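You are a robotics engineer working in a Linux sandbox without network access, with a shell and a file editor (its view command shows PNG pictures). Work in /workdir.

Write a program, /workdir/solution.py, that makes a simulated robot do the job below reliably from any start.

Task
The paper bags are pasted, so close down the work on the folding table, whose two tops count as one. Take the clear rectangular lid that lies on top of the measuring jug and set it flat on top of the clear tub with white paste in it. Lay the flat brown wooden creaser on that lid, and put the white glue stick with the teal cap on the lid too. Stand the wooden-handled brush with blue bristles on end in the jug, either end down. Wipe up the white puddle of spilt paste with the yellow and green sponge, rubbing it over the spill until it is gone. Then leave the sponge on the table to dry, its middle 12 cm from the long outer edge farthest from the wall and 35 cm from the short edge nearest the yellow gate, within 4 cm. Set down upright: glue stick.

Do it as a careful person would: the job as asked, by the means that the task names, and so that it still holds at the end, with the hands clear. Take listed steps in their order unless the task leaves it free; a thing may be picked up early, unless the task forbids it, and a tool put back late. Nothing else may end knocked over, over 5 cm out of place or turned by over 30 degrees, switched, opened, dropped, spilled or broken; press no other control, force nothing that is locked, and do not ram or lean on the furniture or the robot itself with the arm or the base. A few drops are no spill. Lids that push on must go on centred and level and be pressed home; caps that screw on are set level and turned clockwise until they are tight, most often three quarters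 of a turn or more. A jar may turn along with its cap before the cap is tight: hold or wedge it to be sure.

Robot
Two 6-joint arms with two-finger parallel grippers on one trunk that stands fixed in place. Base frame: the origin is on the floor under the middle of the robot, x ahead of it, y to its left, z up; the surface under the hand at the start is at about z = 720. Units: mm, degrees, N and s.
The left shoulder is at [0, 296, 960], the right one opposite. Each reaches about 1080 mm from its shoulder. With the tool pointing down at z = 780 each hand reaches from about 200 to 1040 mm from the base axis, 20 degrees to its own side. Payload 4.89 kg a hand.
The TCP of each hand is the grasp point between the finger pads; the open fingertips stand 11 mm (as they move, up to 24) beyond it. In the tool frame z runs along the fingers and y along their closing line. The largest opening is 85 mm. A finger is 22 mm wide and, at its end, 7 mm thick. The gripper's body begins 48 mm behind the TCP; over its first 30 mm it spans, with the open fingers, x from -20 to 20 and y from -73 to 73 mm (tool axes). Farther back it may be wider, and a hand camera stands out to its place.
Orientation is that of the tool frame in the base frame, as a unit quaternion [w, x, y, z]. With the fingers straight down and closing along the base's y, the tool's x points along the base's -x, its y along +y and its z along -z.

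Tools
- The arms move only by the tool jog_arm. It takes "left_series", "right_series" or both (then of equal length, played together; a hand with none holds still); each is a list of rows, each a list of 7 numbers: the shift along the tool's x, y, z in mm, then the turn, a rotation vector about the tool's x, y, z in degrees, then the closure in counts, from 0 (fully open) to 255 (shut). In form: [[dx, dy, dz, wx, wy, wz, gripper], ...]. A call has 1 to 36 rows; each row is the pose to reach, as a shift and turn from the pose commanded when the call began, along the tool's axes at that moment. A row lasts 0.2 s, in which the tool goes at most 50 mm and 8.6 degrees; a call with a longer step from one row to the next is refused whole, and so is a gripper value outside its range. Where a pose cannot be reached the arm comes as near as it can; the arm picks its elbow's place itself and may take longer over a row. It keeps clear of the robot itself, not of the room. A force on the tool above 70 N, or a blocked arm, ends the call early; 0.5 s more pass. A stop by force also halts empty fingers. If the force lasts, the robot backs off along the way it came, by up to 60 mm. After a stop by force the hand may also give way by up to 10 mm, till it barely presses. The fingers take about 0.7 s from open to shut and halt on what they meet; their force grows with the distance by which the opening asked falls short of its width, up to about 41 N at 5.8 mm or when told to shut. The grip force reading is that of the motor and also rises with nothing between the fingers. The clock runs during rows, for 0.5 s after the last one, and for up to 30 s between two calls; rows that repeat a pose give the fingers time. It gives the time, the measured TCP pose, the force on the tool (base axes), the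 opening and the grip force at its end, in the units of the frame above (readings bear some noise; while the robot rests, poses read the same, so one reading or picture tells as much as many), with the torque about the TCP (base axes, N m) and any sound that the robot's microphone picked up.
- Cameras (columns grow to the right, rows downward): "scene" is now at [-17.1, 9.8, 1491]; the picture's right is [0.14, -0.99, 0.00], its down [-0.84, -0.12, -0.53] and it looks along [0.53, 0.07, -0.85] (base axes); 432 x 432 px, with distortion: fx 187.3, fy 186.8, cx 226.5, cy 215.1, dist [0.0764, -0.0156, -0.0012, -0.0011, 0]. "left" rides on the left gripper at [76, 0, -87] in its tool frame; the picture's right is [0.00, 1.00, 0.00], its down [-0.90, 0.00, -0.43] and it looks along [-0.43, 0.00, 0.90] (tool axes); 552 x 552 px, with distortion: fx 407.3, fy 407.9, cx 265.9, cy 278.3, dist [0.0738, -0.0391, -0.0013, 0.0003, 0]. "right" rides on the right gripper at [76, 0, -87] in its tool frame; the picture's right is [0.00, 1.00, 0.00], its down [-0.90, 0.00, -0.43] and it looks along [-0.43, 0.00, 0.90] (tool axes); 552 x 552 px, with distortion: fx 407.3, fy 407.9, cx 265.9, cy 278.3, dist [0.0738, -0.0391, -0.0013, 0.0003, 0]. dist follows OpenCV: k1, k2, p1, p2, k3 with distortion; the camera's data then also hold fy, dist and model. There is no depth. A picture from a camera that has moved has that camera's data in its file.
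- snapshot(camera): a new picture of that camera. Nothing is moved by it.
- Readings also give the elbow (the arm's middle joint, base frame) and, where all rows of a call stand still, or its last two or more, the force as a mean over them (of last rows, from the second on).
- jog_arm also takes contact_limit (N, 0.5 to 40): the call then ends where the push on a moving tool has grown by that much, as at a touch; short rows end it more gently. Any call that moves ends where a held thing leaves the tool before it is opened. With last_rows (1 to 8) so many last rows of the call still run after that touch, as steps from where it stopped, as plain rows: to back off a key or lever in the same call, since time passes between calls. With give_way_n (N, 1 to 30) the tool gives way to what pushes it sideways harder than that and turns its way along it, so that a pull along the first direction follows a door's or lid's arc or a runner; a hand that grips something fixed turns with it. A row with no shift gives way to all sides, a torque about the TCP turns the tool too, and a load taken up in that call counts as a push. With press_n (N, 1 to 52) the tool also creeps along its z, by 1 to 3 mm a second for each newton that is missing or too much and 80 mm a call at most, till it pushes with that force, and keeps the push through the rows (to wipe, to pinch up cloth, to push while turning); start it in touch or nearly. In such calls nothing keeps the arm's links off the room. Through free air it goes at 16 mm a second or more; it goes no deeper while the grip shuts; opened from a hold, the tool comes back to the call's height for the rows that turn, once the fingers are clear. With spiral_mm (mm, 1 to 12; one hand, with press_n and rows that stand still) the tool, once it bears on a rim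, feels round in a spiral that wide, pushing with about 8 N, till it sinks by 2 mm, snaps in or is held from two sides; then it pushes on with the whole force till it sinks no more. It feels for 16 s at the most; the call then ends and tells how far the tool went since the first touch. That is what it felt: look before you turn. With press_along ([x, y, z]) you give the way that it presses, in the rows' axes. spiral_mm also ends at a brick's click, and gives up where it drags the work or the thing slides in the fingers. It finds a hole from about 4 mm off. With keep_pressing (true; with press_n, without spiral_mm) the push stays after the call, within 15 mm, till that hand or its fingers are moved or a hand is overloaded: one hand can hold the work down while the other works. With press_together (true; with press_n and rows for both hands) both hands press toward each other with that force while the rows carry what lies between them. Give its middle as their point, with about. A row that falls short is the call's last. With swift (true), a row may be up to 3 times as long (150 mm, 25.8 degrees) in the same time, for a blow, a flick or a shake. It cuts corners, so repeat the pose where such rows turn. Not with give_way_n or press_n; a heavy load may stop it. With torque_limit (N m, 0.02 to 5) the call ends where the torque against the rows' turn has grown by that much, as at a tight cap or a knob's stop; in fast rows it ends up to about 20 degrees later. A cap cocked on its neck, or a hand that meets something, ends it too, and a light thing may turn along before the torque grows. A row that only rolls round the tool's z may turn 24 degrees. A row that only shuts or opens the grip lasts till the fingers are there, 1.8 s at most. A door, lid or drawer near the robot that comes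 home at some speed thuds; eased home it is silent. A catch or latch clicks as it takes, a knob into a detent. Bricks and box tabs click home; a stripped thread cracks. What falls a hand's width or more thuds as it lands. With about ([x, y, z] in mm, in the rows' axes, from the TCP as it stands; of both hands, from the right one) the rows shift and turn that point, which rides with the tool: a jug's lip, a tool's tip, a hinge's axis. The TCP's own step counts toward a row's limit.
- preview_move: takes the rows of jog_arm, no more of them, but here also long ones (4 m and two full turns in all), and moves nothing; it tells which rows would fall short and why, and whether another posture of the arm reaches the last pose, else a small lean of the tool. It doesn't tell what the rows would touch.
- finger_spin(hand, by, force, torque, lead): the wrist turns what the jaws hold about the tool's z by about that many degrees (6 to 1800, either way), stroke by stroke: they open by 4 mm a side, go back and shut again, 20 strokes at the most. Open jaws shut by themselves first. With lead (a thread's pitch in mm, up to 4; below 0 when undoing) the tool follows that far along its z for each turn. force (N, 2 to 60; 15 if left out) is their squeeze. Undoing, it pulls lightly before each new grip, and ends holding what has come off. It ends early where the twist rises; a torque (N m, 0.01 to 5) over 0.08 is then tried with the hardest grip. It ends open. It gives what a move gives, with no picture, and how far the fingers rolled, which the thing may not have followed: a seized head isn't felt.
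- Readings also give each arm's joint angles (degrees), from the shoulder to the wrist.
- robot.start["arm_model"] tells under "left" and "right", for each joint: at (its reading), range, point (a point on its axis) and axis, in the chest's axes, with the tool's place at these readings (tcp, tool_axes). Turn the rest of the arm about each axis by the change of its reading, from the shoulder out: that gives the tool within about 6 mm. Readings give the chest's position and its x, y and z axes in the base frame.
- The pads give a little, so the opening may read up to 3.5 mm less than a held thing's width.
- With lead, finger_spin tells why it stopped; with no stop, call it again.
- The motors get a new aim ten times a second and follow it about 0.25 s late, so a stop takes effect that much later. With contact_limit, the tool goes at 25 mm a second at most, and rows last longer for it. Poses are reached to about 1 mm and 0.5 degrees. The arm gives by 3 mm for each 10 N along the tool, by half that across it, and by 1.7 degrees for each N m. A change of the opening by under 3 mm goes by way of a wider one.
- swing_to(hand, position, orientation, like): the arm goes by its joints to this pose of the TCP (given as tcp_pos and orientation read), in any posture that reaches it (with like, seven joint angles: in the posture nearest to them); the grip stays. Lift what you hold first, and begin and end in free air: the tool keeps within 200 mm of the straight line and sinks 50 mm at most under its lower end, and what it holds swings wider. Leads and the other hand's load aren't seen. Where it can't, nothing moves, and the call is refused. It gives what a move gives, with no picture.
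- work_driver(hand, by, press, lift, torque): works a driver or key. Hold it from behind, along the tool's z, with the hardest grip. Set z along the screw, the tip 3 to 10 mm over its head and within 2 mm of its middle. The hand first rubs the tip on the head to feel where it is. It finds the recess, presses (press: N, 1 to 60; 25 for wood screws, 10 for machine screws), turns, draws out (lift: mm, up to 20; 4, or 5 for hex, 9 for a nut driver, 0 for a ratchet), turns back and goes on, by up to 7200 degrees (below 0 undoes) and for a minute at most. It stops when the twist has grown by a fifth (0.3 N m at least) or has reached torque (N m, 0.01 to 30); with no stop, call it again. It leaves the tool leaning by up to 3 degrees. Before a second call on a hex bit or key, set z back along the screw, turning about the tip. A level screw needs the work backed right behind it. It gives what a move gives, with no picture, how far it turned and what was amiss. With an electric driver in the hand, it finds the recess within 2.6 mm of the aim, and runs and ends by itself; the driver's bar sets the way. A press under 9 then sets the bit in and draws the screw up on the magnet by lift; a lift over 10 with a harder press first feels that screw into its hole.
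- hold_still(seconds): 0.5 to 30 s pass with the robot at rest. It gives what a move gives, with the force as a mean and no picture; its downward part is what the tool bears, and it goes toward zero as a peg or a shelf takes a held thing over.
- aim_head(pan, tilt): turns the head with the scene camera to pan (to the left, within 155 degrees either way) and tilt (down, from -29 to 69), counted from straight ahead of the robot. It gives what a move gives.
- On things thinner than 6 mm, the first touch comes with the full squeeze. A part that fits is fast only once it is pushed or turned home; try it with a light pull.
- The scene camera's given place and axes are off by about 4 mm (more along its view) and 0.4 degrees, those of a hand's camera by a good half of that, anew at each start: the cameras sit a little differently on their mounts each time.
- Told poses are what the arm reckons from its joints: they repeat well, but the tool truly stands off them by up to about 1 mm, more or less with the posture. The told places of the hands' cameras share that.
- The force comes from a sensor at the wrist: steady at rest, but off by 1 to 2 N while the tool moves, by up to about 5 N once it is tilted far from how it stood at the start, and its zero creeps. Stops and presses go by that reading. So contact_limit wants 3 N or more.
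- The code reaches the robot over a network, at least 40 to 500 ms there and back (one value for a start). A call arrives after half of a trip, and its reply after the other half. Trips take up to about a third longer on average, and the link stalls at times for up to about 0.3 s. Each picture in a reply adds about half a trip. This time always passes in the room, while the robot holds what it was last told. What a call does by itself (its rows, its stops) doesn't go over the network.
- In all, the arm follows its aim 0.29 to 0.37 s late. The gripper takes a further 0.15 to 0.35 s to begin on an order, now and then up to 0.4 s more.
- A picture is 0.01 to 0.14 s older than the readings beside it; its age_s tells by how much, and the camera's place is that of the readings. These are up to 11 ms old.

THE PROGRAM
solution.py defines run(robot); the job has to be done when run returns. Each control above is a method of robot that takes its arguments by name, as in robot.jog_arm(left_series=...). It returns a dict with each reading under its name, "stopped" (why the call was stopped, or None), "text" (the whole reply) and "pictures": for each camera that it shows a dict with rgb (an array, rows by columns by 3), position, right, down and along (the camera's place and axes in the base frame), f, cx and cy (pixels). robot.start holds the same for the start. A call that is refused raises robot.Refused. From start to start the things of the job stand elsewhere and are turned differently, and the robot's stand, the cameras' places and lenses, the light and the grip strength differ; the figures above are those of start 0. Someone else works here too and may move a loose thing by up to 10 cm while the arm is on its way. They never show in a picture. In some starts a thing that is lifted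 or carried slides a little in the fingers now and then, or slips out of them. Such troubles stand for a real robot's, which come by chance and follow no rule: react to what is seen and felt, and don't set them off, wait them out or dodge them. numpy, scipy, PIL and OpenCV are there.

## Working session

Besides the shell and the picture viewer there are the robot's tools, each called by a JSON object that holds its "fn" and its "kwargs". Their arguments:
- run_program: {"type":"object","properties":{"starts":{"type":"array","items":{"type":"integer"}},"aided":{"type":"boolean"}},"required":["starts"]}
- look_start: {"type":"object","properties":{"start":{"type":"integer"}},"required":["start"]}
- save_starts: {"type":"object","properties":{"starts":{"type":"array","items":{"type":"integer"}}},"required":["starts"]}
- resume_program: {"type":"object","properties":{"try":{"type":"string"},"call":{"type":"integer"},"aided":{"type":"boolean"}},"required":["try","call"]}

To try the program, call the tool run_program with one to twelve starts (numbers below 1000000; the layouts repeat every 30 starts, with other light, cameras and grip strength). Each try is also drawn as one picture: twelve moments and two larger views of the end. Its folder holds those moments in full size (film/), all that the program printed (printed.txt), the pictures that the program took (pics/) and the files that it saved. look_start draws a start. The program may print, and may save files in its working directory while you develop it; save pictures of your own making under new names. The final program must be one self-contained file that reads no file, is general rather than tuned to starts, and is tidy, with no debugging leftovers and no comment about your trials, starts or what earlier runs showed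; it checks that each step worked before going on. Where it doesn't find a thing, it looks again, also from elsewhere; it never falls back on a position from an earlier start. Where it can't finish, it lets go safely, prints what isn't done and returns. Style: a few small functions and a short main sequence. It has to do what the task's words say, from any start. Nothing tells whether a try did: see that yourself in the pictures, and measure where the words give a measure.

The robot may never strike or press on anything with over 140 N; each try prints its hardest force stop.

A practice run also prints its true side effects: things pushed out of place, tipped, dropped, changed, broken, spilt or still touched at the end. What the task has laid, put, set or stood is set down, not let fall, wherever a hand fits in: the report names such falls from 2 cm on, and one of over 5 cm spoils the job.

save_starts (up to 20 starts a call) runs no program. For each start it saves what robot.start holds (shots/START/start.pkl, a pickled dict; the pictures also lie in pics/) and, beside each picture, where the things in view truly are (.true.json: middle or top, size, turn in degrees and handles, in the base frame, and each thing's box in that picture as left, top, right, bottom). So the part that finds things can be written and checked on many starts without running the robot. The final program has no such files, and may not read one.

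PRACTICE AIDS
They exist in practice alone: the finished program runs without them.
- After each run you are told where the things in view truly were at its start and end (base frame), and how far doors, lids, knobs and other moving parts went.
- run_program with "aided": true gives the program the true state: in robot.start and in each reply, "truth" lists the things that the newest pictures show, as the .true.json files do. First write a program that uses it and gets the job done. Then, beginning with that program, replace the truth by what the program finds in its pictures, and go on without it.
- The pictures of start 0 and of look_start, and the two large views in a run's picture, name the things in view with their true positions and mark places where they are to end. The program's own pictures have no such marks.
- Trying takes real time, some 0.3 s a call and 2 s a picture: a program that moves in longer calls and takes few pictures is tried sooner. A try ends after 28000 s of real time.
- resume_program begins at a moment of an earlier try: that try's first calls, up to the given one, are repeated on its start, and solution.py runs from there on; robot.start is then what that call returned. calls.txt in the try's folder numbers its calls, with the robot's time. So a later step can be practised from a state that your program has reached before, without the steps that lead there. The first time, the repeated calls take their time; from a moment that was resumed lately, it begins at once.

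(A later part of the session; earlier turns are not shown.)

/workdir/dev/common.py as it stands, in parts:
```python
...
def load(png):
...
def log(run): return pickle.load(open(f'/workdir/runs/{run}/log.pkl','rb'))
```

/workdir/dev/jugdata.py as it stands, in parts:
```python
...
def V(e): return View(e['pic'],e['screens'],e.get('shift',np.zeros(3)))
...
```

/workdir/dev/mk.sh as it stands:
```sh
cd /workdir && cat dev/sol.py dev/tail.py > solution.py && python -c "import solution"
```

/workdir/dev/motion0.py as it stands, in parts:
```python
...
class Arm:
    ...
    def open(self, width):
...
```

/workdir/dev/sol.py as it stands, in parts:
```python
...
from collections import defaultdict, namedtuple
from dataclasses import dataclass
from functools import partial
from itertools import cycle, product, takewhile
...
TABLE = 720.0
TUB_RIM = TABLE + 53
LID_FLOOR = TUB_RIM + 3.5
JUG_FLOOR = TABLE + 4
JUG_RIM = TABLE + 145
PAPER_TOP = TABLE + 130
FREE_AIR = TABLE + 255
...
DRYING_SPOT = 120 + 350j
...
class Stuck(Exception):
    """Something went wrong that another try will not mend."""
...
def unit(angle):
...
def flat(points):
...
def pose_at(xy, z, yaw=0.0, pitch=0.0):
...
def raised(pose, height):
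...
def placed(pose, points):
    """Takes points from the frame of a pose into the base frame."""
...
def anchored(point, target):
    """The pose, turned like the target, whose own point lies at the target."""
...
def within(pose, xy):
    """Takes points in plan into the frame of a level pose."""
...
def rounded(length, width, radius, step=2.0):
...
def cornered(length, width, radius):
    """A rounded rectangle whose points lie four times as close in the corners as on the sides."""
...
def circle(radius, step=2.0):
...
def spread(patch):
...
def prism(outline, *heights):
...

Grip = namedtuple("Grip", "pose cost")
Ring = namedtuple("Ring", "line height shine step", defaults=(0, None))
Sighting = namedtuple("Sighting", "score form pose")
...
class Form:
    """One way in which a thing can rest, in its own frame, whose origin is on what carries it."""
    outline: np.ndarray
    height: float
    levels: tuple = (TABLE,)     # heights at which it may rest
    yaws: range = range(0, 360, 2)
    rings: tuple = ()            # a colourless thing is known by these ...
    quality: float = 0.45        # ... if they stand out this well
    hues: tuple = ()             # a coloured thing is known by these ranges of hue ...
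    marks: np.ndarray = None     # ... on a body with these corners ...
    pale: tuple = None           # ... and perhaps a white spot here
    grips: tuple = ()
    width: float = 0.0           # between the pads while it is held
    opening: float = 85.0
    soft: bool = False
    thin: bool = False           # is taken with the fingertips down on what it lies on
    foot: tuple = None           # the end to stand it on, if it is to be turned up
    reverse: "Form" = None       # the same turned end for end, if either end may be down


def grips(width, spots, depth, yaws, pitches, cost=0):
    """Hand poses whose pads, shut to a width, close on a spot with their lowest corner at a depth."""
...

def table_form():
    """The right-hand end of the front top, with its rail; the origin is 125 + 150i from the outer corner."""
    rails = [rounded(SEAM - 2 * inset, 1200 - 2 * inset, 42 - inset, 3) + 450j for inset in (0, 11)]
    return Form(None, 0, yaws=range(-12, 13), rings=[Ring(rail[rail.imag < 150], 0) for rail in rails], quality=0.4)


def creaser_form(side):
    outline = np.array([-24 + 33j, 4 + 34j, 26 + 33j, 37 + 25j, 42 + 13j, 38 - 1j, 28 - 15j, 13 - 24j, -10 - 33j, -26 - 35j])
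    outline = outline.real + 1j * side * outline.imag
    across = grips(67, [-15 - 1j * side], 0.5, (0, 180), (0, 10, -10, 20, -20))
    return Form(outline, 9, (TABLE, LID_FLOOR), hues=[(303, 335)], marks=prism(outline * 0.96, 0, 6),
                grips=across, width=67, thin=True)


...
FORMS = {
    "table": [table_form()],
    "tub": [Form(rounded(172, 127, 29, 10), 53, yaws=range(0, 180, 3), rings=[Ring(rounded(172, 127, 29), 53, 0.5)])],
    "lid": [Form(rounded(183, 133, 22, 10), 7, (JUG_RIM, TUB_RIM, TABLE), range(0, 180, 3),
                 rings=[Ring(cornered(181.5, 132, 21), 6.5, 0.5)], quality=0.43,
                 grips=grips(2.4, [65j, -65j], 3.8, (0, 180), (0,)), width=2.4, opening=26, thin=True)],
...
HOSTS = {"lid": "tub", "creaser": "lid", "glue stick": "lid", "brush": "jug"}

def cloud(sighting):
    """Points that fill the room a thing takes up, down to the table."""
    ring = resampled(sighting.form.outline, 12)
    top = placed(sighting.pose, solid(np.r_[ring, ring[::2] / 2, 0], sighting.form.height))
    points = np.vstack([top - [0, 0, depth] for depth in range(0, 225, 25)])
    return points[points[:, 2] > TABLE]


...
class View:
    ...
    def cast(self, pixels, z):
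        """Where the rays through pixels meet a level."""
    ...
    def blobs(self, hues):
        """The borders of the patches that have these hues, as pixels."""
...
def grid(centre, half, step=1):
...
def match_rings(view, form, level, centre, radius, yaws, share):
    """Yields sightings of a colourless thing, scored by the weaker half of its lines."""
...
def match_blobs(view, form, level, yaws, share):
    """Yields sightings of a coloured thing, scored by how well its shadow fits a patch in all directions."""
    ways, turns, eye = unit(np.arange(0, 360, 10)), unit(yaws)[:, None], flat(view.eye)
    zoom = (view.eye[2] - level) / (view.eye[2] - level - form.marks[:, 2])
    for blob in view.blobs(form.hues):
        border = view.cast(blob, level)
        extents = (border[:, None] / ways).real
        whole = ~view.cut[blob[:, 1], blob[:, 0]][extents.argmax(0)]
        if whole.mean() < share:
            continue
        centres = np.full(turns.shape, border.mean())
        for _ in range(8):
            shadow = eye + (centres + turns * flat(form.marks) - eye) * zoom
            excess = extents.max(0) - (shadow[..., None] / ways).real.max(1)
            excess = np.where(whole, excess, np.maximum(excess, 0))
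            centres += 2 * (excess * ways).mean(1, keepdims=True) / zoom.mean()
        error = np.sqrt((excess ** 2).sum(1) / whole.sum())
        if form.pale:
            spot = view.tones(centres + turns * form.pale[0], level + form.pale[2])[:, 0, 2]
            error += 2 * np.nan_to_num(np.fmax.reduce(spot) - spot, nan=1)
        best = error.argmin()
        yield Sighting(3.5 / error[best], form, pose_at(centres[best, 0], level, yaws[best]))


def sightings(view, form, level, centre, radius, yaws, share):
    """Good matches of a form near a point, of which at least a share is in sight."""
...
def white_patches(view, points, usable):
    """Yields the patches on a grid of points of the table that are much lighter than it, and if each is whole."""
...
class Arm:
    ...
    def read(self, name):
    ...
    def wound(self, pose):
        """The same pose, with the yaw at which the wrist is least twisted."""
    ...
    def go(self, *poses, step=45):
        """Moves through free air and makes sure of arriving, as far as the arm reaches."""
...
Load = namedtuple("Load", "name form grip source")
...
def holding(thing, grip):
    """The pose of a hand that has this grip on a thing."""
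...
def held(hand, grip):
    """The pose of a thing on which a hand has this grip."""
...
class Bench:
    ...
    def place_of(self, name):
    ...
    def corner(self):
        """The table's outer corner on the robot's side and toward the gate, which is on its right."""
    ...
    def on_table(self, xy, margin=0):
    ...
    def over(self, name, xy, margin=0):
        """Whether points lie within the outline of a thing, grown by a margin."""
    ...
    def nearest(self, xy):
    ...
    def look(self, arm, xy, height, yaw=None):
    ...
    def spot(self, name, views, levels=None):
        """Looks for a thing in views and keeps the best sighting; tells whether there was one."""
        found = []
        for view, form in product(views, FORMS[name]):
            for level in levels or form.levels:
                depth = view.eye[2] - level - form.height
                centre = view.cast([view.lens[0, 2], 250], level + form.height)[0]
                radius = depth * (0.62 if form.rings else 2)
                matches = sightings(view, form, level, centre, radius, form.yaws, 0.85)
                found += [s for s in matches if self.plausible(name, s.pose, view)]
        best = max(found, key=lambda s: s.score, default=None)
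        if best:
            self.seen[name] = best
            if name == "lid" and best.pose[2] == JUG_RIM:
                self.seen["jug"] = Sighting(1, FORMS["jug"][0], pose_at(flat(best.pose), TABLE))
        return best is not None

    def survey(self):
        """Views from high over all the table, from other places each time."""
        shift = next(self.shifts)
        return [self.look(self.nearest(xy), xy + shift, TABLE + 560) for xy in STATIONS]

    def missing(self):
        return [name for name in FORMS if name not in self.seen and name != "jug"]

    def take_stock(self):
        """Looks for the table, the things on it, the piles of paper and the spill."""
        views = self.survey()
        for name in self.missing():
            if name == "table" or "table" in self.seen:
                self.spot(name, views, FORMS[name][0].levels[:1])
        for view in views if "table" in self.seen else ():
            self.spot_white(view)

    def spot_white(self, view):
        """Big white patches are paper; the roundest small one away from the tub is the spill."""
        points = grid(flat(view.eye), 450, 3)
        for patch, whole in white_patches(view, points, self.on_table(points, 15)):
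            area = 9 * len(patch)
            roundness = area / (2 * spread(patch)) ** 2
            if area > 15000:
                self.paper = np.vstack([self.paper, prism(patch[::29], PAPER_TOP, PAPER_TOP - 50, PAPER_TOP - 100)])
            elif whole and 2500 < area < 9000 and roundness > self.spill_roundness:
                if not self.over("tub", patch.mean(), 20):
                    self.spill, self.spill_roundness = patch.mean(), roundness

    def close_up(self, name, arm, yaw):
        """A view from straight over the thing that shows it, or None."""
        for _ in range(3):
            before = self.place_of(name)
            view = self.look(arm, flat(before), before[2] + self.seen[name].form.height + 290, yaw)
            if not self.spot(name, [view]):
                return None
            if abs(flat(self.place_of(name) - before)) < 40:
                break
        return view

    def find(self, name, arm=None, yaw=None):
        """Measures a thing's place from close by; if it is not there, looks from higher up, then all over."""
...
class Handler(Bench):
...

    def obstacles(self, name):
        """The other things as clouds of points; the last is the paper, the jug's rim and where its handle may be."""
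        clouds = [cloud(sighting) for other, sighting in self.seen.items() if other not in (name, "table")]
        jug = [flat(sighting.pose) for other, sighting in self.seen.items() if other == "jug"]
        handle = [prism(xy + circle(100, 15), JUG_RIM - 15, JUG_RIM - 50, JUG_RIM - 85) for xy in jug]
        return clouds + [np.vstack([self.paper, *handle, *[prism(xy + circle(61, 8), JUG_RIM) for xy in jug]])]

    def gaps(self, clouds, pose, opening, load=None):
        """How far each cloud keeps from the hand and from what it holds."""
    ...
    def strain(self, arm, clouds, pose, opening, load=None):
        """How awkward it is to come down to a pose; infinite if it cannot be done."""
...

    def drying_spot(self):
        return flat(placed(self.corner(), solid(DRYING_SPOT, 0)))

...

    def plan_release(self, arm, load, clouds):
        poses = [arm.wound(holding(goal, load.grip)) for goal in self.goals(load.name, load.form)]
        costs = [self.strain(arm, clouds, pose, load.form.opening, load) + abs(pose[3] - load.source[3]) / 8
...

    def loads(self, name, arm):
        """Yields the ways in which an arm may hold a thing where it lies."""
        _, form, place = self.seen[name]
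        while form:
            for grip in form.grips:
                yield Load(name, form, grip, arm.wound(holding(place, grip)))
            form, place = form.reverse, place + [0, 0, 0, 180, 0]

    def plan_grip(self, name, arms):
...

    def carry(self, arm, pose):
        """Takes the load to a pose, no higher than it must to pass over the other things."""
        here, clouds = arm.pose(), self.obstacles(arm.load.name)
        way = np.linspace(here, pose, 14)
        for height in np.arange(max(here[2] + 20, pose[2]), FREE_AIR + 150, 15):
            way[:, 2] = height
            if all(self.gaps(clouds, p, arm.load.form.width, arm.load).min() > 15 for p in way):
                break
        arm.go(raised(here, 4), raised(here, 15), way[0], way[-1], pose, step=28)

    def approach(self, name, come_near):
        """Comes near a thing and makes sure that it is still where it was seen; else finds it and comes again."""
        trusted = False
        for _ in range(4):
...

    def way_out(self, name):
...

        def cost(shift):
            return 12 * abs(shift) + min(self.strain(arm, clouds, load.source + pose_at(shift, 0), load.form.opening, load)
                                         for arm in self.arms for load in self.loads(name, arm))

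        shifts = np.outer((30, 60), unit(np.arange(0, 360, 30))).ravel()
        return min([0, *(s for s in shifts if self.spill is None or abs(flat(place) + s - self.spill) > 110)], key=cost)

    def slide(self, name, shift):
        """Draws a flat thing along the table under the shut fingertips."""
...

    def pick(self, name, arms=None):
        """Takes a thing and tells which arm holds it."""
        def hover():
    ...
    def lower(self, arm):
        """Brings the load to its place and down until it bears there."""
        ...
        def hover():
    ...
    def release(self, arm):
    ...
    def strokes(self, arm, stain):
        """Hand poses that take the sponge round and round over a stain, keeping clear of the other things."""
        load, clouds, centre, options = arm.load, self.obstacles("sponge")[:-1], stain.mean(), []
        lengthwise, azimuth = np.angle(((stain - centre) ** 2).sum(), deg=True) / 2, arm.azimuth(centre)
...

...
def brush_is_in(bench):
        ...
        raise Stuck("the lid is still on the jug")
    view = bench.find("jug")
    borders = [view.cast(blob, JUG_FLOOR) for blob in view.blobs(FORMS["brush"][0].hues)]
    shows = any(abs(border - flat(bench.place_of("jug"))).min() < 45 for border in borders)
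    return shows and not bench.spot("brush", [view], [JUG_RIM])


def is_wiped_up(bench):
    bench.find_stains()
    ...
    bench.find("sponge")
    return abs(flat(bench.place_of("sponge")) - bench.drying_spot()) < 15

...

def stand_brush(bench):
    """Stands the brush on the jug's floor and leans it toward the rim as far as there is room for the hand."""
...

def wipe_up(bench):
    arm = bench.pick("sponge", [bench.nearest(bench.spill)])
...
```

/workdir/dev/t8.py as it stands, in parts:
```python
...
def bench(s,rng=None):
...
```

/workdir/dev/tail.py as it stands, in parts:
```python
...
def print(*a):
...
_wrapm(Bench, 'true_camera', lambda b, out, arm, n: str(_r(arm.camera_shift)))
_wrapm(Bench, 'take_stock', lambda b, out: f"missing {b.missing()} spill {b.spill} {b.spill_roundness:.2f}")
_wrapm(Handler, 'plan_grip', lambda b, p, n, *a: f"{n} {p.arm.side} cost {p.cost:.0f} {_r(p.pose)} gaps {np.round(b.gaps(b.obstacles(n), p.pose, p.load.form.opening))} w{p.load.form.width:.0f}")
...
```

View /workdir/dev/a.png

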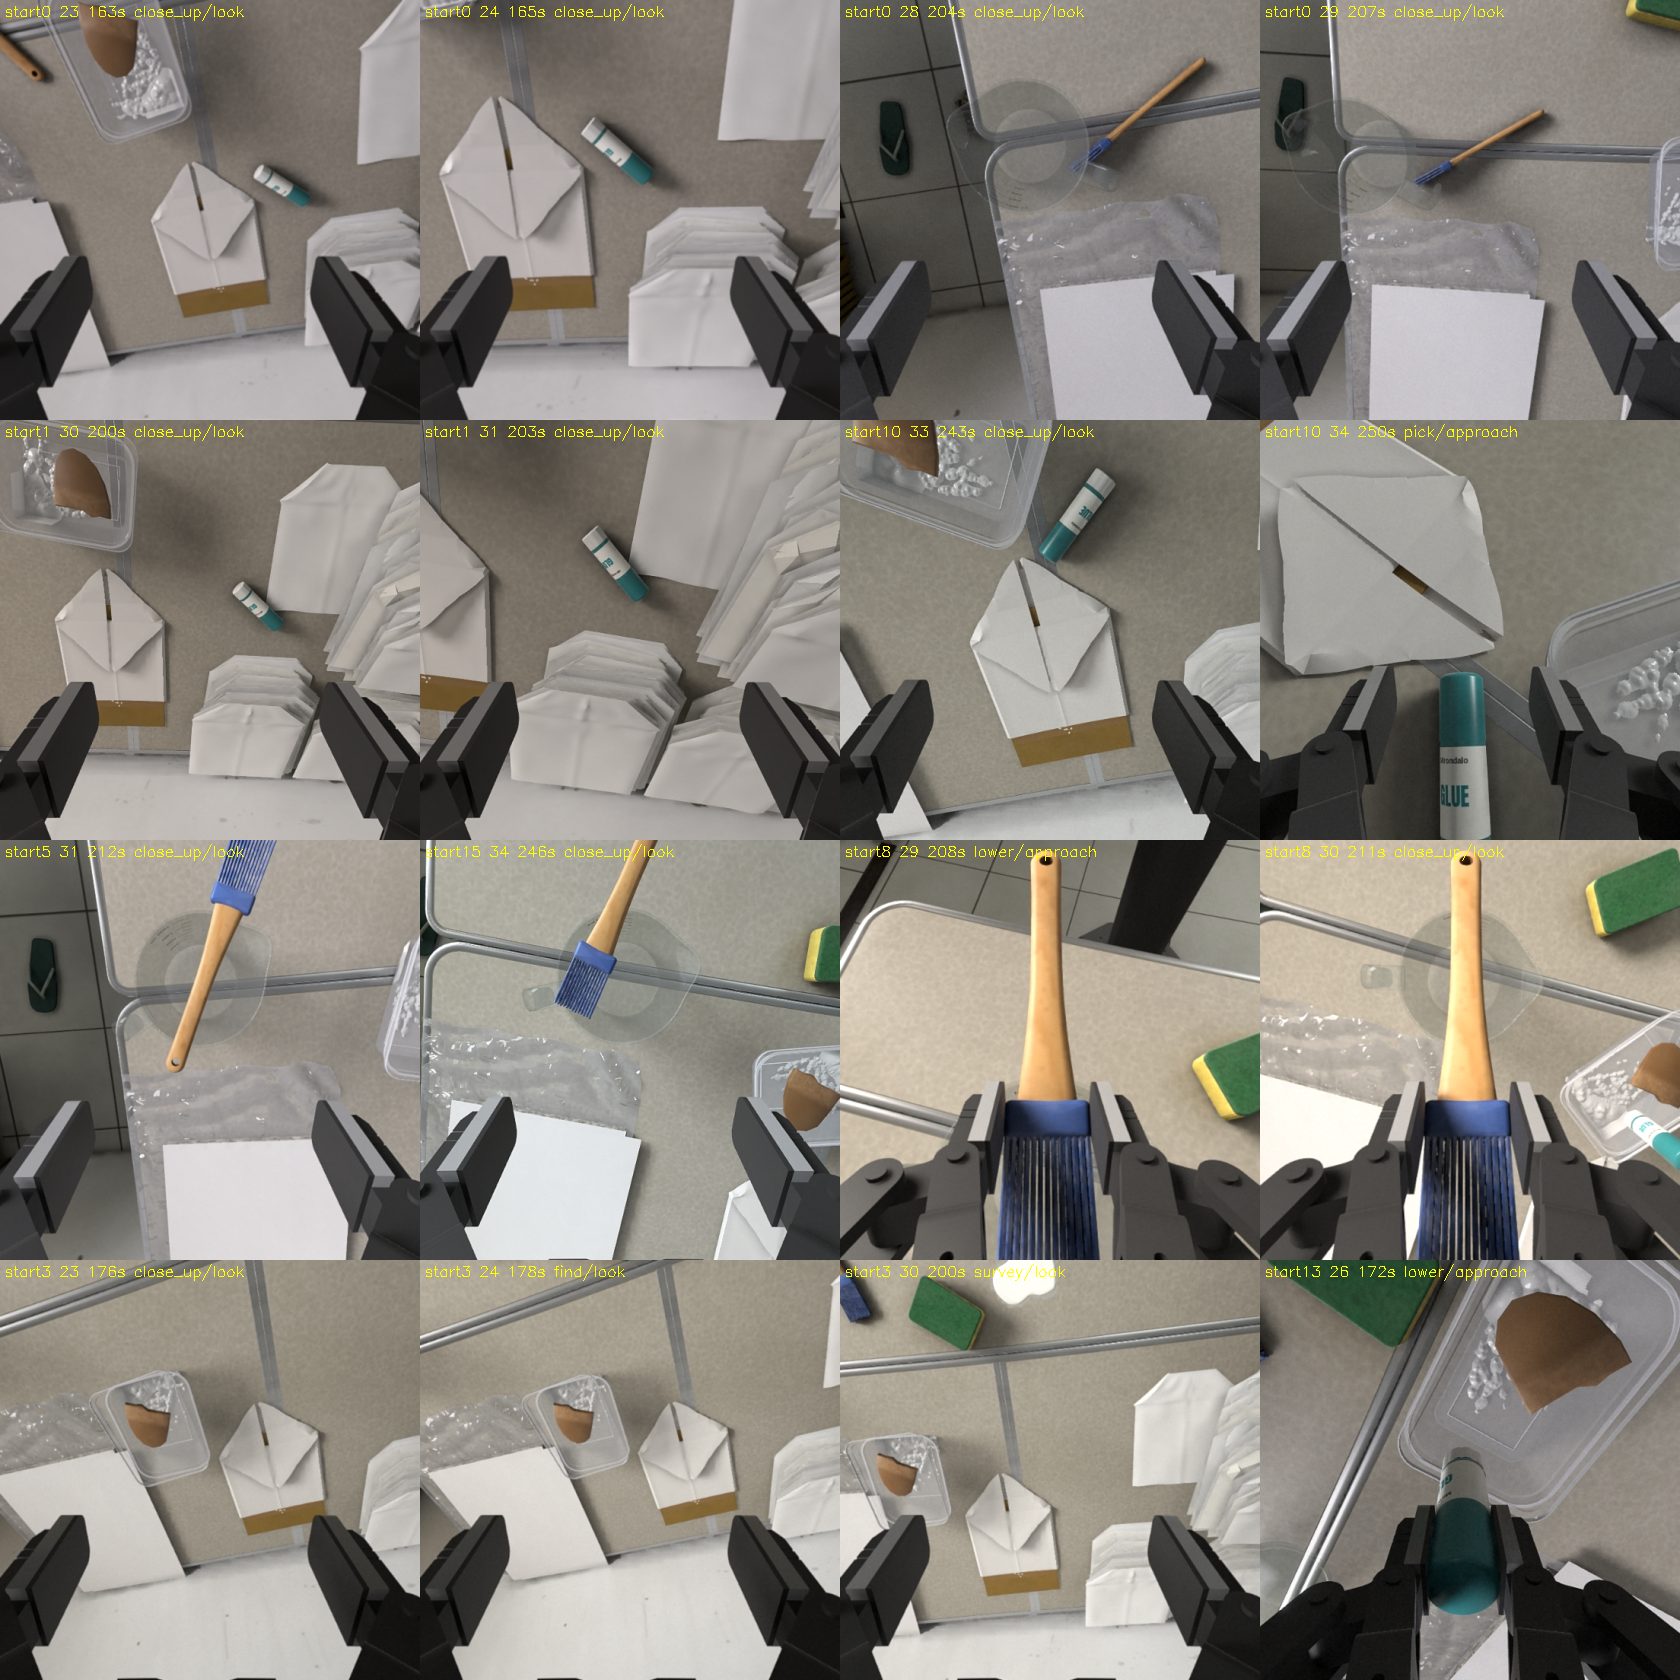

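```bash
cd /workdir && grep -A75 "INJECTED DROP lid" runs/020_start10/debug.txt | cut -c1-170; echo; grep -B3 -A14 "lid slipped" runs/016_start40/debug.txt | cut -c1-170; cd dev; cat > t32.py <<'E'
from jugdata import *
for run,idx in (('020_start0',(28,29,30)),('020_start5',(31,)),('020_start15',(34,))):
    L=log(run)
    for i in idx:
        v=V(L[i])
        for lev in (720,865):
            print(run,i,lev,[(round(s.score,2),np.round(s.pose).tolist()) for s in sorted(match_blobs(v,FORMS['brush'][0],lev,np.arange(0,360,2.),0.3),key=lambda s:-s.score)[:2]])
L=log('020_start8')
for i in (29,30,31):
    v=V(L[i]); print([(round(s.score,2),np.round(s.pose).tolist()) for s in match_rings(v,FORMS['jug'][0],720,708-107j,100,np.array([0.]),0.1)])
E
python t32.py
```

```text
[78] INJECTED DROP lid [675.1, -211.4, 912.6, 91.3, 0.5]
[80]     #33 r 4 rows  -> [693.1, -154.2, 912.2, 82.1, -0.1] F [-0.3, -0.5, -0.3] w 23.9 0.1  
[80] PRINT Trying again: the lid slipped out of the fingers
[82]     #34 r 2 rows  -> [693.2, -154.3, 912.2, 82.1, -0.2] F [-0.4, -0.3, -0.1] w 26.0 0.0  
[83]     #35 r 4 rows  -> [694.0, -154.2, 961.7, 82.1, -0.2] F [-0.1, -0.1, -0.4] w 26.0 0.1  
[86]     #36 r 11 rows  -> [710.8, 50.2, 984.6, 26.3, -7.1] F [-0.3, 0.1, 0.4] w 84.9 0.1  
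[86]   PIC 12 #37 find/close_up/look
[86] spot tub form0 score 2.12 [688.8, 38.0, 720.0, 57.6, 0.0]
[86] spot lid NONE
[89]     #38 r 8 rows  -> [682.7, -132.8, 1079.9, 13.9, -12.9] F [0.2, 0.5, 0.1] w 84.9 0.0  
[89]   PIC 13 #39 find/close_up/look
[89] spot lid form0 score 1.84 [633.8, -145.8, 720.0, 118.2, 0.0]
[89] plan_grip lid right cost 709 [691.0, -115.1, 747.6, -61.8, 0.0] gaps [ 29.  75.  inf  inf  inf 106.  50.] w2
[93]     #40 r 6 rows  -> [686.5, -133.0, 978.3, 13.2, -13.0] F [0.0, 0.5, 0.1] w 84.9 0.1  
[93]   PIC 14 #41 find/close_up/look
[93] spot lid form0 score 1.93 [633.8, -145.4, 720.0, 118.3, 0.0]
[100]     #42 r 21 rows  -> [632.9, -144.2, 775.4, -90.0, -0.0] F [-0.4, 0.0, 0.3] w 0.0 26.9  
[104]     #43 r 14 rows {'contact_limit': 4} -> [634.6, -145.7, 747.2, -90.0, -0.0] F [-0.2, 0.2, 0.9] w 0.0 34.3 stopped in row 12 (right hand): the force on the tool ch
[104] feel_down -3.5
[106]     #44 r 6 rows {'press_n': 5} -> [619.4, -171.3, 747.1, -90.0, -0.1] F [0.6, 1.7, 4.9] w 0.0 33.8  
[107]     #45 r 2 rows  -> [619.3, -171.4, 747.1, -90.0, -0.1] F [0.4, 1.4, 5.0] w 0.0 33.7  
[108]     #46 r 4 rows  -> [619.1, -171.5, 795.1, -90.0, -0.0] F [-0.2, 0.2, -0.4] w 0.0 26.4  
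[113]     #47 r 20 rows  -> [686.4, -134.0, 978.5, 13.2, -12.9] F [-0.4, 0.4, -0.2] w 85.2 0.0  
[113]   PIC 15 #48 find/close_up/look
[113] spot lid form0 score 1.95 [619.7, -168.9, 720.0, 119.1, 0.0]
[113] plan_grip lid right cost 708 [676.4, -137.3, 747.6, -60.9, 0.0] gaps [40. 55. inf inf inf 91. 31.] w2
[118]     #49 r 17 rows  -> [676.4, -137.2, 797.3, -60.7, 0.3] F [-0.5, 0.2, 0.2] w 26.0 0.0  
[118]   PIC 16 #50 put/pick/approach
[118] still_there lid True [(1.46, 1.7)]
[123]     #51 r 10 rows {'contact_limit': 4} -> [676.7, -137.0, 747.1, -60.7, -0.3] F [-0.8, 0.2, 0.5] w 26.0 0.3 stopped in row 10 (right hand): the force on the tool ch
[123] feel_down 0.0
[124]     #52 r 2 rows  -> [676.7, -137.0, 747.2, -60.7, -0.3] F [-0.6, 0.1, 0.3] w 26.0 0.1  
[126]     #53 r 2 rows  -> [676.7, -136.9, 747.5, -60.7, -0.2] F [-0.5, 0.4, 0.4] w 2.5 37.8  
[130]     #54 r 28 rows  -> [664.2, -72.7, 920.7, -24.2, -0.3] F [-0.5, 0.6, -0.5] w 0.0 35.2 stopped in row 15 (right hand): the held thing left the tool; the commanded 
[130] PRINT Trying again: the lid slipped out of the fingers
[131]     #55 r 2 rows  -> [664.1, -72.8, 921.0, -24.5, -0.3] F [-0.5, 0.6, -0.2] w 26.0 0.1  
[133]     #56 r 4 rows  -> [663.9, -72.7, 971.1, -24.5, -0.3] F [-0.4, -0.1, -0.6] w 26.0 0.1  
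[136]     #57 r 10 rows  -> [713.6, 49.6, 984.4, 25.9, -6.6] F [-0.3, 0.5, -0.1] w 85.2 0.0  
[136]   PIC 17 #58 find/close_up/look
[136] spot tub form0 score 2.12 [688.8, 37.8, 720.0, 57.7, 0.0]
[136] spot lid NONE
[139]     #59 r 8 rows  -> [690.9, -118.2, 1089.1, 14.7, -12.9] F [0.3, 0.8, -0.1] w 85.2 0.1  
[139]   PIC 18 #60 find/close_up/look
[139] spot lid form0 score 1.88 [611.8, -173.9, 720.0, 154.0, 0.0]
[142]     #61 r 6 rows  -> [664.8, -163.9, 978.9, 11.1, -13.3] F [0.2, 0.6, 0.2] w 85.2 0.1  
[142]   PIC 19 #62 find/close_up/look
[142] spot lid form0 score 2.00 [611.8, -172.9, 720.0, 154.1, 0.0]
[142] plan_grip lid right cost 1094 [640.2, -114.5, 747.6, 154.1, 0.0] gaps [ 23.  78.  inf  inf  inf 115.  41.] w2
[142]   PIC 20 #63 find/close_up/look
[142] spot lid form0 score 2.01 [611.7, -172.9, 720.0, 154.1, 0.0]
[142] plan_grip lid right cost 1094 [640.1, -114.4, 747.6, 154.1, 0.0] gaps [ 23.  78.  inf  inf  inf 115.  41.] w2
[152]     #64 r 26 rows  -> [640.7, -114.8, 796.9, 154.3, -0.4] F [-0.7, 0.1, 0.0] w 26.0 0.1  
[152]   PIC 21 #65 put/pick/approach
[152] still_there lid True [(1.26, 1.4), (0.68, 11.0)]
[156]     #66 r 10 rows {'contact_limit': 4} -> [640.1, -114.9, 747.2, 153.9, 0.3] F [-0.7, -0.2, 0.9] w 26.0 0.5 stopped in row 9 (right hand): the force on the tool cha
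[156] feel_down 0.1
[157]     #67 r 2 rows  -> [640.0, -114.9, 747.2, 153.9, 0.3] F [-0.4, 0.0, 0.4] w 26.0 0.0  
[159]     #68 r 2 rows  -> [640.1, -114.3, 747.5, 153.9, 0.3] F [-0.5, 0.3, 0.1] w 2.5 37.8  
[165]     #69 r 25 rows  -> [742.9, 2.8, 845.9, 58.0, -0.1] F [-0.5, 0.3, -0.1] w 2.5 38.0  
[165]   PIC 22 #70 put/lower/approach
[165] still_there tub True [(1.47, 0.1)]
[170]     #71 r 15 rows {'contact_limit': 4} -> [744.2, 3.4, 800.9, 57.5, 0.3] F [-0.7, 0.1, 0.8] w 2.5 38.1 stopped in row 10 (right hand): the force on the tool changed
[170] feel_down 0.3
[171]     #72 r 2 rows  -> [743.5, 3.1, 800.9, 57.5, 0.3] F [-0.9, 0.2, -0.5] w 26.0 0.0  
[173]     #73 r 4 rows  -> [743.7, 2.5, 850.6, 57.5, 0.4] F [-0.6, 0.1, -0.6] w 26.0 0.1  
[176]     #74 r 10 rows  -> [713.2, 50.3, 984.7, 26.1, -7.2] F [-0.1, 0.4, -0.3] w 85.2 0.0  
[176]   PIC 23 #75 find/close_up/look
[176] spot tub form0 score 2.00 [688.4, 38.2, 720.0, 57.7, 0.0]
[176] spot lid form0 score 1.64 [687.1, 39.8, 773.0, 57.7, 0.0]
[176]   PIC 24 #76 find/close_up/look
[176] spot tub form0 score 2.01 [688.4, 38.2, 720.0, 57.6, 0.0]
[176] spot lid form0 score 1.66 [687.1, 39.7, 773.0, 57.7, 0.0]
[176] spot creaser NONE
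[182]     #77 r 17 rows  -> [420.5, -459.4, 1078.8, -0.1, 0.0] F [-0.5, 0.4, -0.5] w 85.2 0.0  
[184]     #78 l 9 rows  -> [637.1, 392.7, 977.9, 10.5, -13.1] F [-0.1, 0.6, 0.6] w 85.2 0.1  
[184]   PIC 25 #79 find/close_up/look

[88]   PIC 12 #33 put/lower/approach
[88] still_there tub True [(1.3, 2.9), (0.95, 7.2)]
[92]     #34 r 15 rows {'contact_limit': 4} -> [742.5, 1.2, 803.9, 57.0, 0.2] F [0.2, 0.1, 2.4] w 0.0 25.8 stopped in row 7 (right hand): the force on the tool changed by
[92] PRINT Trying again: the lid slipped out of the fingers
[94]     #35 r 2 rows  -> [742.4, 1.2, 804.0, 57.0, 0.2] F [-0.6, 0.5, 0.5] w 26.1 0.0  
[96]     #36 r 3 rows  -> [742.5, 1.5, 853.4, 57.0, 0.3] F [0.0, -0.4, 0.1] w 26.1 0.1  
[99]     #37 r 10 rows  -> [711.5, 48.4, 983.9, 26.6, -7.3] F [0.5, -0.3, -0.5] w 85.0 0.0  
[99]   PIC 13 #38 find/close_up/look
[99] spot tub form0 score 2.08 [687.6, 36.1, 720.0, 57.3, 0.0]
[99] spot lid form0 score 1.42 [699.2, 28.5, 773.0, 56.7, 0.0]
[102]     #39 r 4 rows  -> [723.4, 39.8, 984.1, 25.0, -7.1] F [-0.1, -0.3, 0.0] w 85.0 0.1  
[102]   PIC 14 #40 find/close_up/look
[102] spot lid form0 score 1.42 [699.5, 28.3, 773.0, 56.8, 0.0]
[102] plan_grip lid left cost 1143 [645.1, 63.9, 800.6, 56.8, 0.0] gaps [  4.  inf  inf 205.  inf 111.  68.] w2
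[107]     #41 r 17 rows  -> [418.4, -459.2, 1078.3, 0.0, 0.5] F [-0.1, 0.2, 0.1] w 85.0 0.2  
[112]     #42 l 18 rows  -> [680.3, -22.8, 977.7, -111.2, -13.2] F [0.0, 0.2, -0.3] w 85.0 0.1  
[112]   PIC 15 #43 find/close_up/look
[112] spot lid form0 score 1.30 [701.9, 26.1, 773.0, 56.7, 0.0]
020_start0 28 720 [(np.float64(0.27), [576.0, -227.0, 720.0, 122.0, 0.0])]
020_start0 28 865 [(np.float64(0.1), [581.0, -272.0, 865.0, 122.0, 0.0])]
020_start0 29 720 [(np.float64(0.6), [582.0, -240.0, 720.0, 120.0, 0.0])]
020_start0 29 865 [(np.float64(0.13), [580.0, -247.0, 865.0, 120.0, 0.0])]
020_start0 30 720 [(np.float64(0.54), [580.0, -240.0, 720.0, 120.0, 0.0]), (np.float64(0.2), [621.0, 159.0, 720.0, 92.0, 0.0])]
020_start0 30 865 [(np.float64(0.18), [606.0, 72.0, 865.0, 94.0, 0.0]), (np.float64(0.14), [579.0, -246.0, 865.0, 120.0, 0.0])]
020_start5 31 720 [(np.float64(0.07), [602.0, -309.0, 720.0, 336.0, 0.0])]
020_start5 31 865 [(np.float64(3.79), [607.0, -315.0, 865.0, 336.0, 0.0])]
020_start15 34 720 [(np.float64(0.34), [808.0, 148.0, 720.0, 48.0, 0.0]), (np.float64(0.27), [591.0, -215.0, 720.0, 162.0, 0.0])]
020_start15 34 865 [(np.float64(13.36), [581.0, -197.0, 865.0, 164.0, 0.0]), (np.float64(0.69), [774.0, 68.0, 865.0, 54.0, 0.0])]
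[(np.float64(0.3), [651.0, -185.0, 720.0, -1.0, 0.0]), (np.float64(0.48), [660.0, -97.0, 720.0, -3.0, 0.0]), (np.float64(0.23), [637.0, -112.0, 720.0, 2.0, 0.0]), (np.float64(0.11), [627.0, -108.0, 720.0, -0.0, 0.0])]
[(np.float64(2.53), [709.0, -107.0, 720.0, -1.0, 0.0]), (np.float64(0.36), [648.0, -31.0, 720.0, -2.0, 0.0]), (np.float64(0.07), [777.0, -175.0, 720.0, -1.0, 0.0]), (np.float64(0.06), [745.0, -187.0, 720.0, 4.0, 0.0])]
[(np.float64(1.55), [707.0, -107.0, 720.0, 2.0, 0.0]), (np.float64(0.25), [760.0, -160.0, 720.0, 2.0, 0.0]), (np.float64(0.26), [778.0, -169.0, 720.0, 0.0, 0.0]), (np.float64(0.2), [642.0, -66.0, 720.0, 0.0, 0.0])]
```

```bash
cd /workdir && python - <<'E'
p='dev/sol.py'; s=open(p).read()
def rep(a,b):
    global s
    assert s.count(a)==1,(s.count(a),a); s=s.replace(a,b)
# forms
rep("from dataclasses import dataclass\n","from dataclasses import dataclass, replace\n")
rep('''    marks: np.ndarray = None     # ... on a body with these corners ...
    pale: tuple = None           # ... and perhaps a white spot here
''','''    marks: np.ndarray = None     # ... on a body with these corners ...
    tolerance: float = 3.5       # ... that fits this closely ...
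    pale: tuple = None           # ... and perhaps has a white spot here
''')
rep('''    foot: tuple = None           # the end to stand it on, if it is to be turned up
    reverse: "Form" = None       # the same turned end for end, if either end may be down
''','''    goal: str = "aside"          # where it is to go
    foot: tuple = None           # the end to stand it on, if it is to be turned up
    reverse: "Form" = None       # the same turned end for end, if either end may be down
    aside: "Form" = None         # the same taken from above, to be laid where a leaning hand gets at it
''')
rep('''def table_form():''','''def with_aside(form, spots, depth):
    from_above = grips(form.width, spots, depth, (0, 180), (0, 20), cost=1900)
    return replace(form, aside=replace(form, grips=from_above, goal="aside", foot=None))


def table_form():''')
rep('''                grips=across, width=67, thin=True)''','''                grips=across, width=67, thin=True, goal="beside")''')
open(p,'w').write(s)
E
grep -n "HOSTS\|spill\|\.foot\|goals" dev/sol.py
```

```text
2:spill wiped up, sponge laid out to dry.
260:HOSTS = {"lid": "tub", "creaser": "lid", "glue stick": "lid", "brush": "jug"}
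604:        self.spill, self.spill_roundness, self.stains = None, 0.35, []
679:        """Looks for the table, the things on it, the piles of paper and the spill."""
688:        """Big white patches are paper; the roundest small one away from the tub is the spill."""
695:            elif whole and 2500 < area < 9000 and roundness > self.spill_roundness:
697:                    self.spill, self.spill_roundness = patch.mean(), roundness
738:        """Finds the patches of paste that are around the spill's place, on its side of the seam."""
739:        if self.spill is None:
740:            raise Stuck("the spill was not found")
741:        view, points = self.look(self.nearest(self.spill), self.spill, TABLE), grid(self.spill, 130)
782:    def goals(self, name, form):
784:        host = self.place_of(HOSTS[name]) if name in HOSTS else pose_at(self.drying_spot(), TABLE)
792:        goals = [pose_at(flat(host) + spot * unit(host[3]), level, host[3] + yaw) for spot, yaw in product(spots, yaws)]
794:        goals = [goal for goal in goals if all(abs(flat(goal - other)) > 57 for other in taken)] or goals
795:        return [anchored(form.foot, goal + [0, 0, 0, 0, 90]) for goal in goals] if form.foot else goals
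798:        poses = [arm.wound(holding(goal, load.grip)) for goal in self.goals(load.name, load.form)]
859:        return min([0, *(s for s in shifts if self.spill is None or abs(flat(place) + s - self.spill) > 110)], key=cost)
900:            height = JUG_RIM + 30 if load.form.foot else goal[2] + 45
904:        pose = (self.approach(HOSTS[load.name], hover) if load.name in HOSTS else hover()).pose
905:        if load.form.foot:
906:            level, above = arm.pose(), raised(pose, JUG_RIM + 24 - placed(held(pose, load.grip), load.form.foot)[2])
939:            raise Stuck("the sponge cannot get at the spill")
950:    return not bench.missing() and bench.spill is not None
975:    return pose[2] == LID_FLOOR and not form.foot and bench.over("lid", flat(pose), -25)
1029:    foot = placed(brush, form.foot) + [0, 0, 0.5]
1030:    leaning = [holding(anchored(form.foot, np.r_[foot, brush[3], 90 - lean]), grip) for lean in range(3, 19, 3)]
1036:    arm = bench.pick("sponge", [bench.nearest(bench.spill)])
1049:    ("spill wiped and sponge laid out", is_wiped_up, wipe_up),
```

```bash
cd /workdir && cp dev/sol_v5.py dev/sol.py && python - <<'E'
p='dev/sol.py'; s=open(p).read()
def rep(a,b):
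    global s
    assert s.count(a)==1,(s.count(a),a); s=s.replace(a,b)
def between(a,b,new):
    global s
    i=s.index(a); j=s.index(b,i); s=s[:i]+new+s[j:]
rep("from dataclasses import dataclass\n","from dataclasses import dataclass, replace\n")
rep('''Grip = namedtuple("Grip", "pose cost")
''','''Goal = namedtuple("Goal", "host spots level yaws", defaults=[range(0, 360, 30)])
Grip = namedtuple("Grip", "pose cost")
''')
rep('''    marks: np.ndarray = None     # ... on a body with these corners ...
    pale: tuple = None           # ... and perhaps a white spot here
''','''    marks: np.ndarray = None     # ... on a body with these corners ...
    tolerance: float = 3.5       # ... that fits this closely ...
    pale: tuple = None           # ... and perhaps has a white spot here
''')
rep('''    foot: tuple = None           # the end to stand it on, if it is to be turned up
    reverse: "Form" = None       # the same turned end for end, if either end may be down
''','''    goal: Goal = None
    foot: tuple = None           # the end to stand it on, if it is to be turned up
    reverse: "Form" = None       # the same turned end for end, if either end may be down
    aside: "Form" = None         # the same taken from above, to be laid where a leaning hand gets at it
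''')
rep('''def table_form():''','''def with_aside(form, spots, depth):
    from_above = grips(form.width, spots, depth, (0, 180), (0, 20), cost=1900)
    along_front = Goal("table", 130 + 1j * np.arange(200, 900, 100), TABLE, (90, 270))
    return replace(form, aside=replace(form, grips=from_above, goal=along_front, foot=None))


def table_form():''')
between("def creaser_form(side):","def cloud(sighting):",'''def lid_form():
    return Form(rounded(183, 133, 22, 10), 7, (JUG_RIM, TUB_RIM, TABLE), range(0, 180, 3),
                rings=[Ring(cornered(181.5, 132, 21), 6.5, 0.5)], quality=0.43,
                grips=grips(2.4, [65j, -65j], 3.8, (0, 180), (0,)), width=2.4, opening=26, thin=True,
                goal=Goal("tub", [0], TUB_RIM, (0, 180)))


def creaser_form(side):
    outline = np.array([-24 + 33j, 4 + 34j, 26 + 33j, 37 + 25j, 42 + 13j,
                        38 - 1j, 28 - 15j, 13 - 24j, -10 - 33j, -26 - 35j])
    outline = outline.real + 1j * side * outline.imag
    across = grips(67, [-15 - 1j * side], 0.5, (0, 180), (0, 10, -10, 20, -20))
    return Form(outline, 9, (TABLE, LID_FLOOR), hues=[(303, 335)], marks=prism(outline * 0.96, 0, 6),
                grips=across, width=67, thin=True, goal=Goal("lid", [27, -27], LID_FLOOR))


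def glue_forms():
    ring, spots = circle(11.5, 6), [54, -54, 36, -36, 54 + 25j, 54 - 25j, -54 + 25j, -54 - 25j]
    lying_cap = np.vstack([np.c_[np.full(len(ring), x), ring.real, ring.imag + 12.5] for x in (9, 47)])
    common = dict(levels=(TABLE, LID_FLOOR), hues=[(158, 190)], width=25, goal=Goal("lid", spots, LID_FLOOR))
    standing = Form(circle(12.5, 8), 97, yaws=range(1), marks=prism(ring, 58, 95),
                    grips=grips(25, [0], 59, range(0, 360, 15), (0, 15, 30)), opening=55, **common)
    lying = Form(rounded(97, 25, 1, 8), 25, marks=lying_cap, pale=(-15, 0, 20), foot=(-48.5, 0, 12.5),
                 grips=grips(25, [26], 2, (0,), (-45, -35)), opening=46, **common)
    return [standing, with_aside(lying, [0, 28, -28], 3)]


def brush_form():
    outline = np.array([103 + 7j, -50 + 17j, -103 + 17j, -103 - 17j, -50 - 17j, 103 - 7j])
    by_handle = grips(17, [82], 1, (0,), (-30, -15, -45)) + grips(17, [66], 1, (0,), (-30, -15, -45), cost=80)
    by_ferrule = grips(35, [54], 1, (0,), (-45, -30), cost=250)
    common = dict(height=11, hues=[(95, 140), (292, 325)], thin=True, foot=(-103, 0, 5.5),
                  goal=Goal("jug", [0], JUG_FLOOR, range(0, 360, 15)))
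    form = Form(outline, levels=(TABLE, JUG_RIM), marks=prism(outline, 2, 9), tolerance=8, grips=by_handle, width=17,
                opening=44, reverse=Form(-outline, grips=by_ferrule, width=35, opening=56, **common), **common)
    return with_aside(form, [20, 60], 1)


def sponge_form(width, height):
    outline, squeezed = rounded(96, width, 10, 8), 0.73 * width
    return Form(outline, height, yaws=range(0, 180, 2), hues=[(192, 288)], marks=prism(outline, 4, height),
                grips=grips(squeezed, [0], height - 22, (0, 180), (0,)), width=squeezed, soft=True,
                goal=Goal("table", [DRYING_SPOT], TABLE))


FORMS = {
    "table": [table_form()],
    "tub": [Form(rounded(172, 127, 29, 10), 53, yaws=range(0, 180, 3), rings=[Ring(rounded(172, 127, 29), 53, 0.5)])],
    "lid": [lid_form()],
    "jug": [Form(circle(63, 10), 145, yaws=range(1), quality=0.27,
                 rings=[Ring(circle(60.5), 145, step=(350, -350, 0)), Ring(circle(48.5), 2, step=(-20, -20, -20))])],
    "creaser": [creaser_form(1), creaser_form(-1)],
    "glue stick": glue_forms(),
    "brush": [brush_form()],
    "sponge": [sponge_form(66, 35), sponge_form(36, 65)],
    "spill": [Form(circle(45, 10), 1)],
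}


''')
rep("yield Sighting(3.5 / error[best]","yield Sighting(form.tolerance / error[best]")
rep('''        self.spill, self.spill_roundness, self.stains = None, 0.35, []
''','''        self.stains = []
''')
rep('''                matches = sightings(view, form, level, centre, radius, form.yaws, 0.85)
''','''                matches = sightings(view, form, level, centre, radius, form.yaws, 0.6 if self.arm.load else 0.85)
''')
between("    def missing(self):","    def close_up(",'''    def take_stock(self):
        """Looks for the table, the things on it, the piles of paper and the spill."""
        views = self.survey()
        if "table" in self.seen or self.spot("table", views):
            for name in ("tub", "lid", "creaser", "glue stick", "brush", "sponge"):
                if name not in self.seen:
                    self.spot(name, views, FORMS[name][0].levels[:1])
            self.spot_white(views)

    def spot_white(self, views):
        """Big white patches are paper; the roundest small one away from the tub is the spill."""
        puddles = []
        for view in views:
            points = grid(flat(view.eye), 450, 3)
            for patch, whole in white_patches(view, points, self.on_table(points, 15)):
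                area = 9 * len(patch)
                if area > 15000:
                    self.paper = np.vstack([self.paper, prism(patch[::29], PAPER_TOP, PAPER_TOP - 50, PAPER_TOP - 100)])
                elif whole and 2500 < area < 9000 and not self.over("tub", patch.mean(), 20):
                    roundness = area / (2 * spread(patch)) ** 2
                    puddles.append(Sighting(roundness / 0.35, FORMS["spill"][0], pose_at(patch.mean(), TABLE)))
        self.keep_best("spill", [puddle for puddle in puddles if puddle.score > 1])

''')
between('''        best = max(found, key=lambda s: s.score, default=None)''',"    def survey(self):",'''        return self.keep_best(name, found)

    def keep_best(self, name, found):
        if found:
            self.seen[name] = best = max(found, key=lambda s: s.score)
            if name == "lid" and best.pose[2] == JUG_RIM:
                self.seen["jug"] = Sighting(1, FORMS["jug"][0], pose_at(flat(best.pose), TABLE))
        return bool(found)

''')
rep('''        if self.spill is None:
            raise Stuck("the spill was not found")
        view, points = self.look(self.nearest(self.spill), self.spill, TABLE), grid(self.spill, 130)
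''','''        spill = flat(self.place_of("spill"))
        view, points = self.look(self.nearest(spill), spill, TABLE), grid(spill, 130)
''')
rep('''    def obstacles(self, name):''','''    def obstacles(self, *names):''')
rep('''if other not in (name, "table")]''','''if other not in (*names, "table")]''')
between("    def drying_spot(self):","    def plan_release(",'''    def goals(self, name, form):
        """The poses in which a thing may be left."""
        host, spots, level, yaws = form.goal
        base = self.corner() if host == "table" else self.place_of(host)
        goals = [pose_at(flat(base) + spot * unit(base[3]), level, base[3] + yaw) for spot, yaw in product(spots, yaws)]
        taken = [s.pose for other, s in self.seen.items() if other != name and s.pose[2] == level == LID_FLOOR]
        goals = [goal for goal in goals if all(abs(flat(goal - other)) > 57 for other in taken)] or goals
        return [anchored(form.foot, goal + [0, 0, 0, 0, 90]) for goal in goals] if form.foot else goals

''')
rep('''        _, form, place = self.seen[name]
        while form:
            for grip in form.grips:
                yield Load(name, form, grip, arm.wound(holding(place, grip)))
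            form, place = form.reverse, place + [0, 0, 0, 180, 0]
''','''        _, seen, place = self.seen[name]
        for form, turn in ((seen, 0), (seen.reverse, 180), (seen.aside, 0)):
            for grip in form.grips if form else ():
                yield Load(name, form, grip, arm.wound(holding(place + [0, 0, 0, turn, 0], grip)))
''')
between("    def carry(self, arm, pose):","    def approach(",'''    def carry(self, arm, pose):
        """Takes the load to a pose, nowhere higher than it must go to pass over the other things."""
        here, clouds = arm.pose(), self.obstacles(arm.load.name)
        way = np.linspace(raised(here, 25), pose, 18)
        way[1:-1, 2] = min(here[2] + 45, pose[2])
        for point in way:
            while point[2] < FREE_AIR + 150 and self.gaps(clouds, point, arm.load.form.width, arm.load).min() < 15:
                point[2] += 8
        way[:, 2] = ndimage.maximum_filter1d(way[:, 2], 3)
        arm.go(raised(here, 4), raised(here, 15), *way, pose, step=28)

''')
between('''        def cost(shift):''',"    def slide(",'''        def cost(shift):
            return 12 * abs(shift) + min(
                self.strain(arm, clouds, load.source + pose_at(shift, 0), load.form.opening, load if shift else None)
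                for arm in self.arms for load in self.loads(name, arm))

        return min([0, *np.outer((30, 60), unit(np.arange(0, 360, 30))).flat], key=cost)

''')
rep("else goal[2] + 45","else goal[2] + 35")
rep('''        pose = (self.approach(HOSTS[load.name], hover) if load.name in HOSTS else hover()).pose
''','''        host = load.form.goal.host
        pose = (hover() if host == "table" else self.approach(host, hover)).pose
''')
rep('''self.obstacles("sponge")[:-1]''','''self.obstacles("sponge", "spill")[:-1]''')
rep('''    return not bench.missing() and bench.spill is not None''','''    return bench.seen.keys() == FORMS.keys()''')
rep('''bench.over("lid", flat(pose), -25)''','''bench.over("lid", flat(pose), -10 - abs(form.outline).mean())''')
between('''    view = bench.find("jug")''',"def is_wiped_up",'''    view = bench.find("jug")
    jug = flat(bench.place_of("jug"))
    shows = any(abs(view.cast(blob, JUG_FLOOR) - jug).min() < 45 for blob in view.blobs(FORMS["brush"][0].hues))
    return shows and not bench.spot("brush", [bench.look(bench.arm, jug, TABLE + 560)], [JUG_RIM])


''')
rep('''    return abs(flat(bench.place_of("sponge")) - bench.drying_spot()) < 15''','''    return abs(within(bench.corner(), flat(bench.place_of("sponge"))) - DRYING_SPOT) < 15''')
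between("def stand_brush(bench):","def wipe_up(bench):",'''def lean_brush(bench, arm):
    """Leans the standing brush toward the jug's rim as far as there is room for the hand."""
    form, grip, jug = arm.load.form, arm.load.grip, bench.obstacles("brush")[-1:]
    brush = held(arm.pose(), grip)
    foot = placed(brush, form.foot) + [0, 0, 0.5]
    leaning = [holding(anchored(form.foot, np.r_[foot, brush[3], 90 - lean]), grip) for lean in range(3, 19, 3)]
    arm.go(arm.pose(), *takewhile(lambda pose: bench.gaps(jug, pose, form.opening)[0] > 8, leaning))


def stand_brush(bench):
    arm = bench.pick("brush")
    bench.lower(arm)
    if arm.load.form.foot:
        lean_brush(bench, arm)
    bench.release(arm)


''')
rep('''[bench.nearest(bench.spill)]''','''[bench.nearest(flat(bench.place_of("spill")))]''')
open(p,'w').write(s)
t=open('dev/tail.py').read()
t=t.replace('''f"missing {b.missing()} spill {b.spill} {b.spill_roundness:.2f}"''','''f"missing {FORMS.keys() - b.seen.keys()} spill {b.seen.get('spill', (0, 0, 0))[::2]}"''')
open('dev/tail.py','w').write(t)
E
sh dev/mk.sh; cat dev/t7.py; awk 'length>120' dev/sol.py
```

```text
from common import *
import sol
from sol import *
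np.set_printoptions(suppress=True,linewidth=200)
class Rb:
    def __init__(s,d): s.start=d
def ev(e):
    corners = [list(product(*box.T)) for box in hand_boxes(e['width'])[:4]]
    return View(e['pic'], placed(e['pose'], np.reshape(corners, (2, -1, 3))), np.zeros(3))
N={'tub':'paste tub','lid':'tub lid','creaser':'wooden creaser','glue stick':'glue stick','brush':'paste brush','sponge':'sponge'}
if __name__=='__main__':
  for s in range(12):
    t=truth(s); b=Handler(Rb(start(s))); views=[ev(e) for e in log(f'008_start{s}')[:5]]
    out=[]
    for n in ['table','tub','lid','creaser','glue stick','brush','sponge']:
        ok=b.spot(n,views,FORMS[n][0].levels[:1])
        if not ok: out.append(f'{n} NONE'); continue
        S=b.seen[n]
        c=flat(np.array(t[N[n]]['centre'])) if n!='table' else flat(np.array(t['folding table']['top']))-427-600j+125+150j
        out.append(f"{n[:3]} f{FORMS[n].index(S.form)} {S.score:.1f} e{abs(flat(S.pose)-c):.0f}")
    for v in views: b.spot_white(v)
    tb=flat(np.array(t['folding table']['top']))
    print(s,' | '.join(out),'spill',None if b.spill is None else (np.round(b.spill.mean()-tb),len(b.spill)*9),len(b.paper))
```

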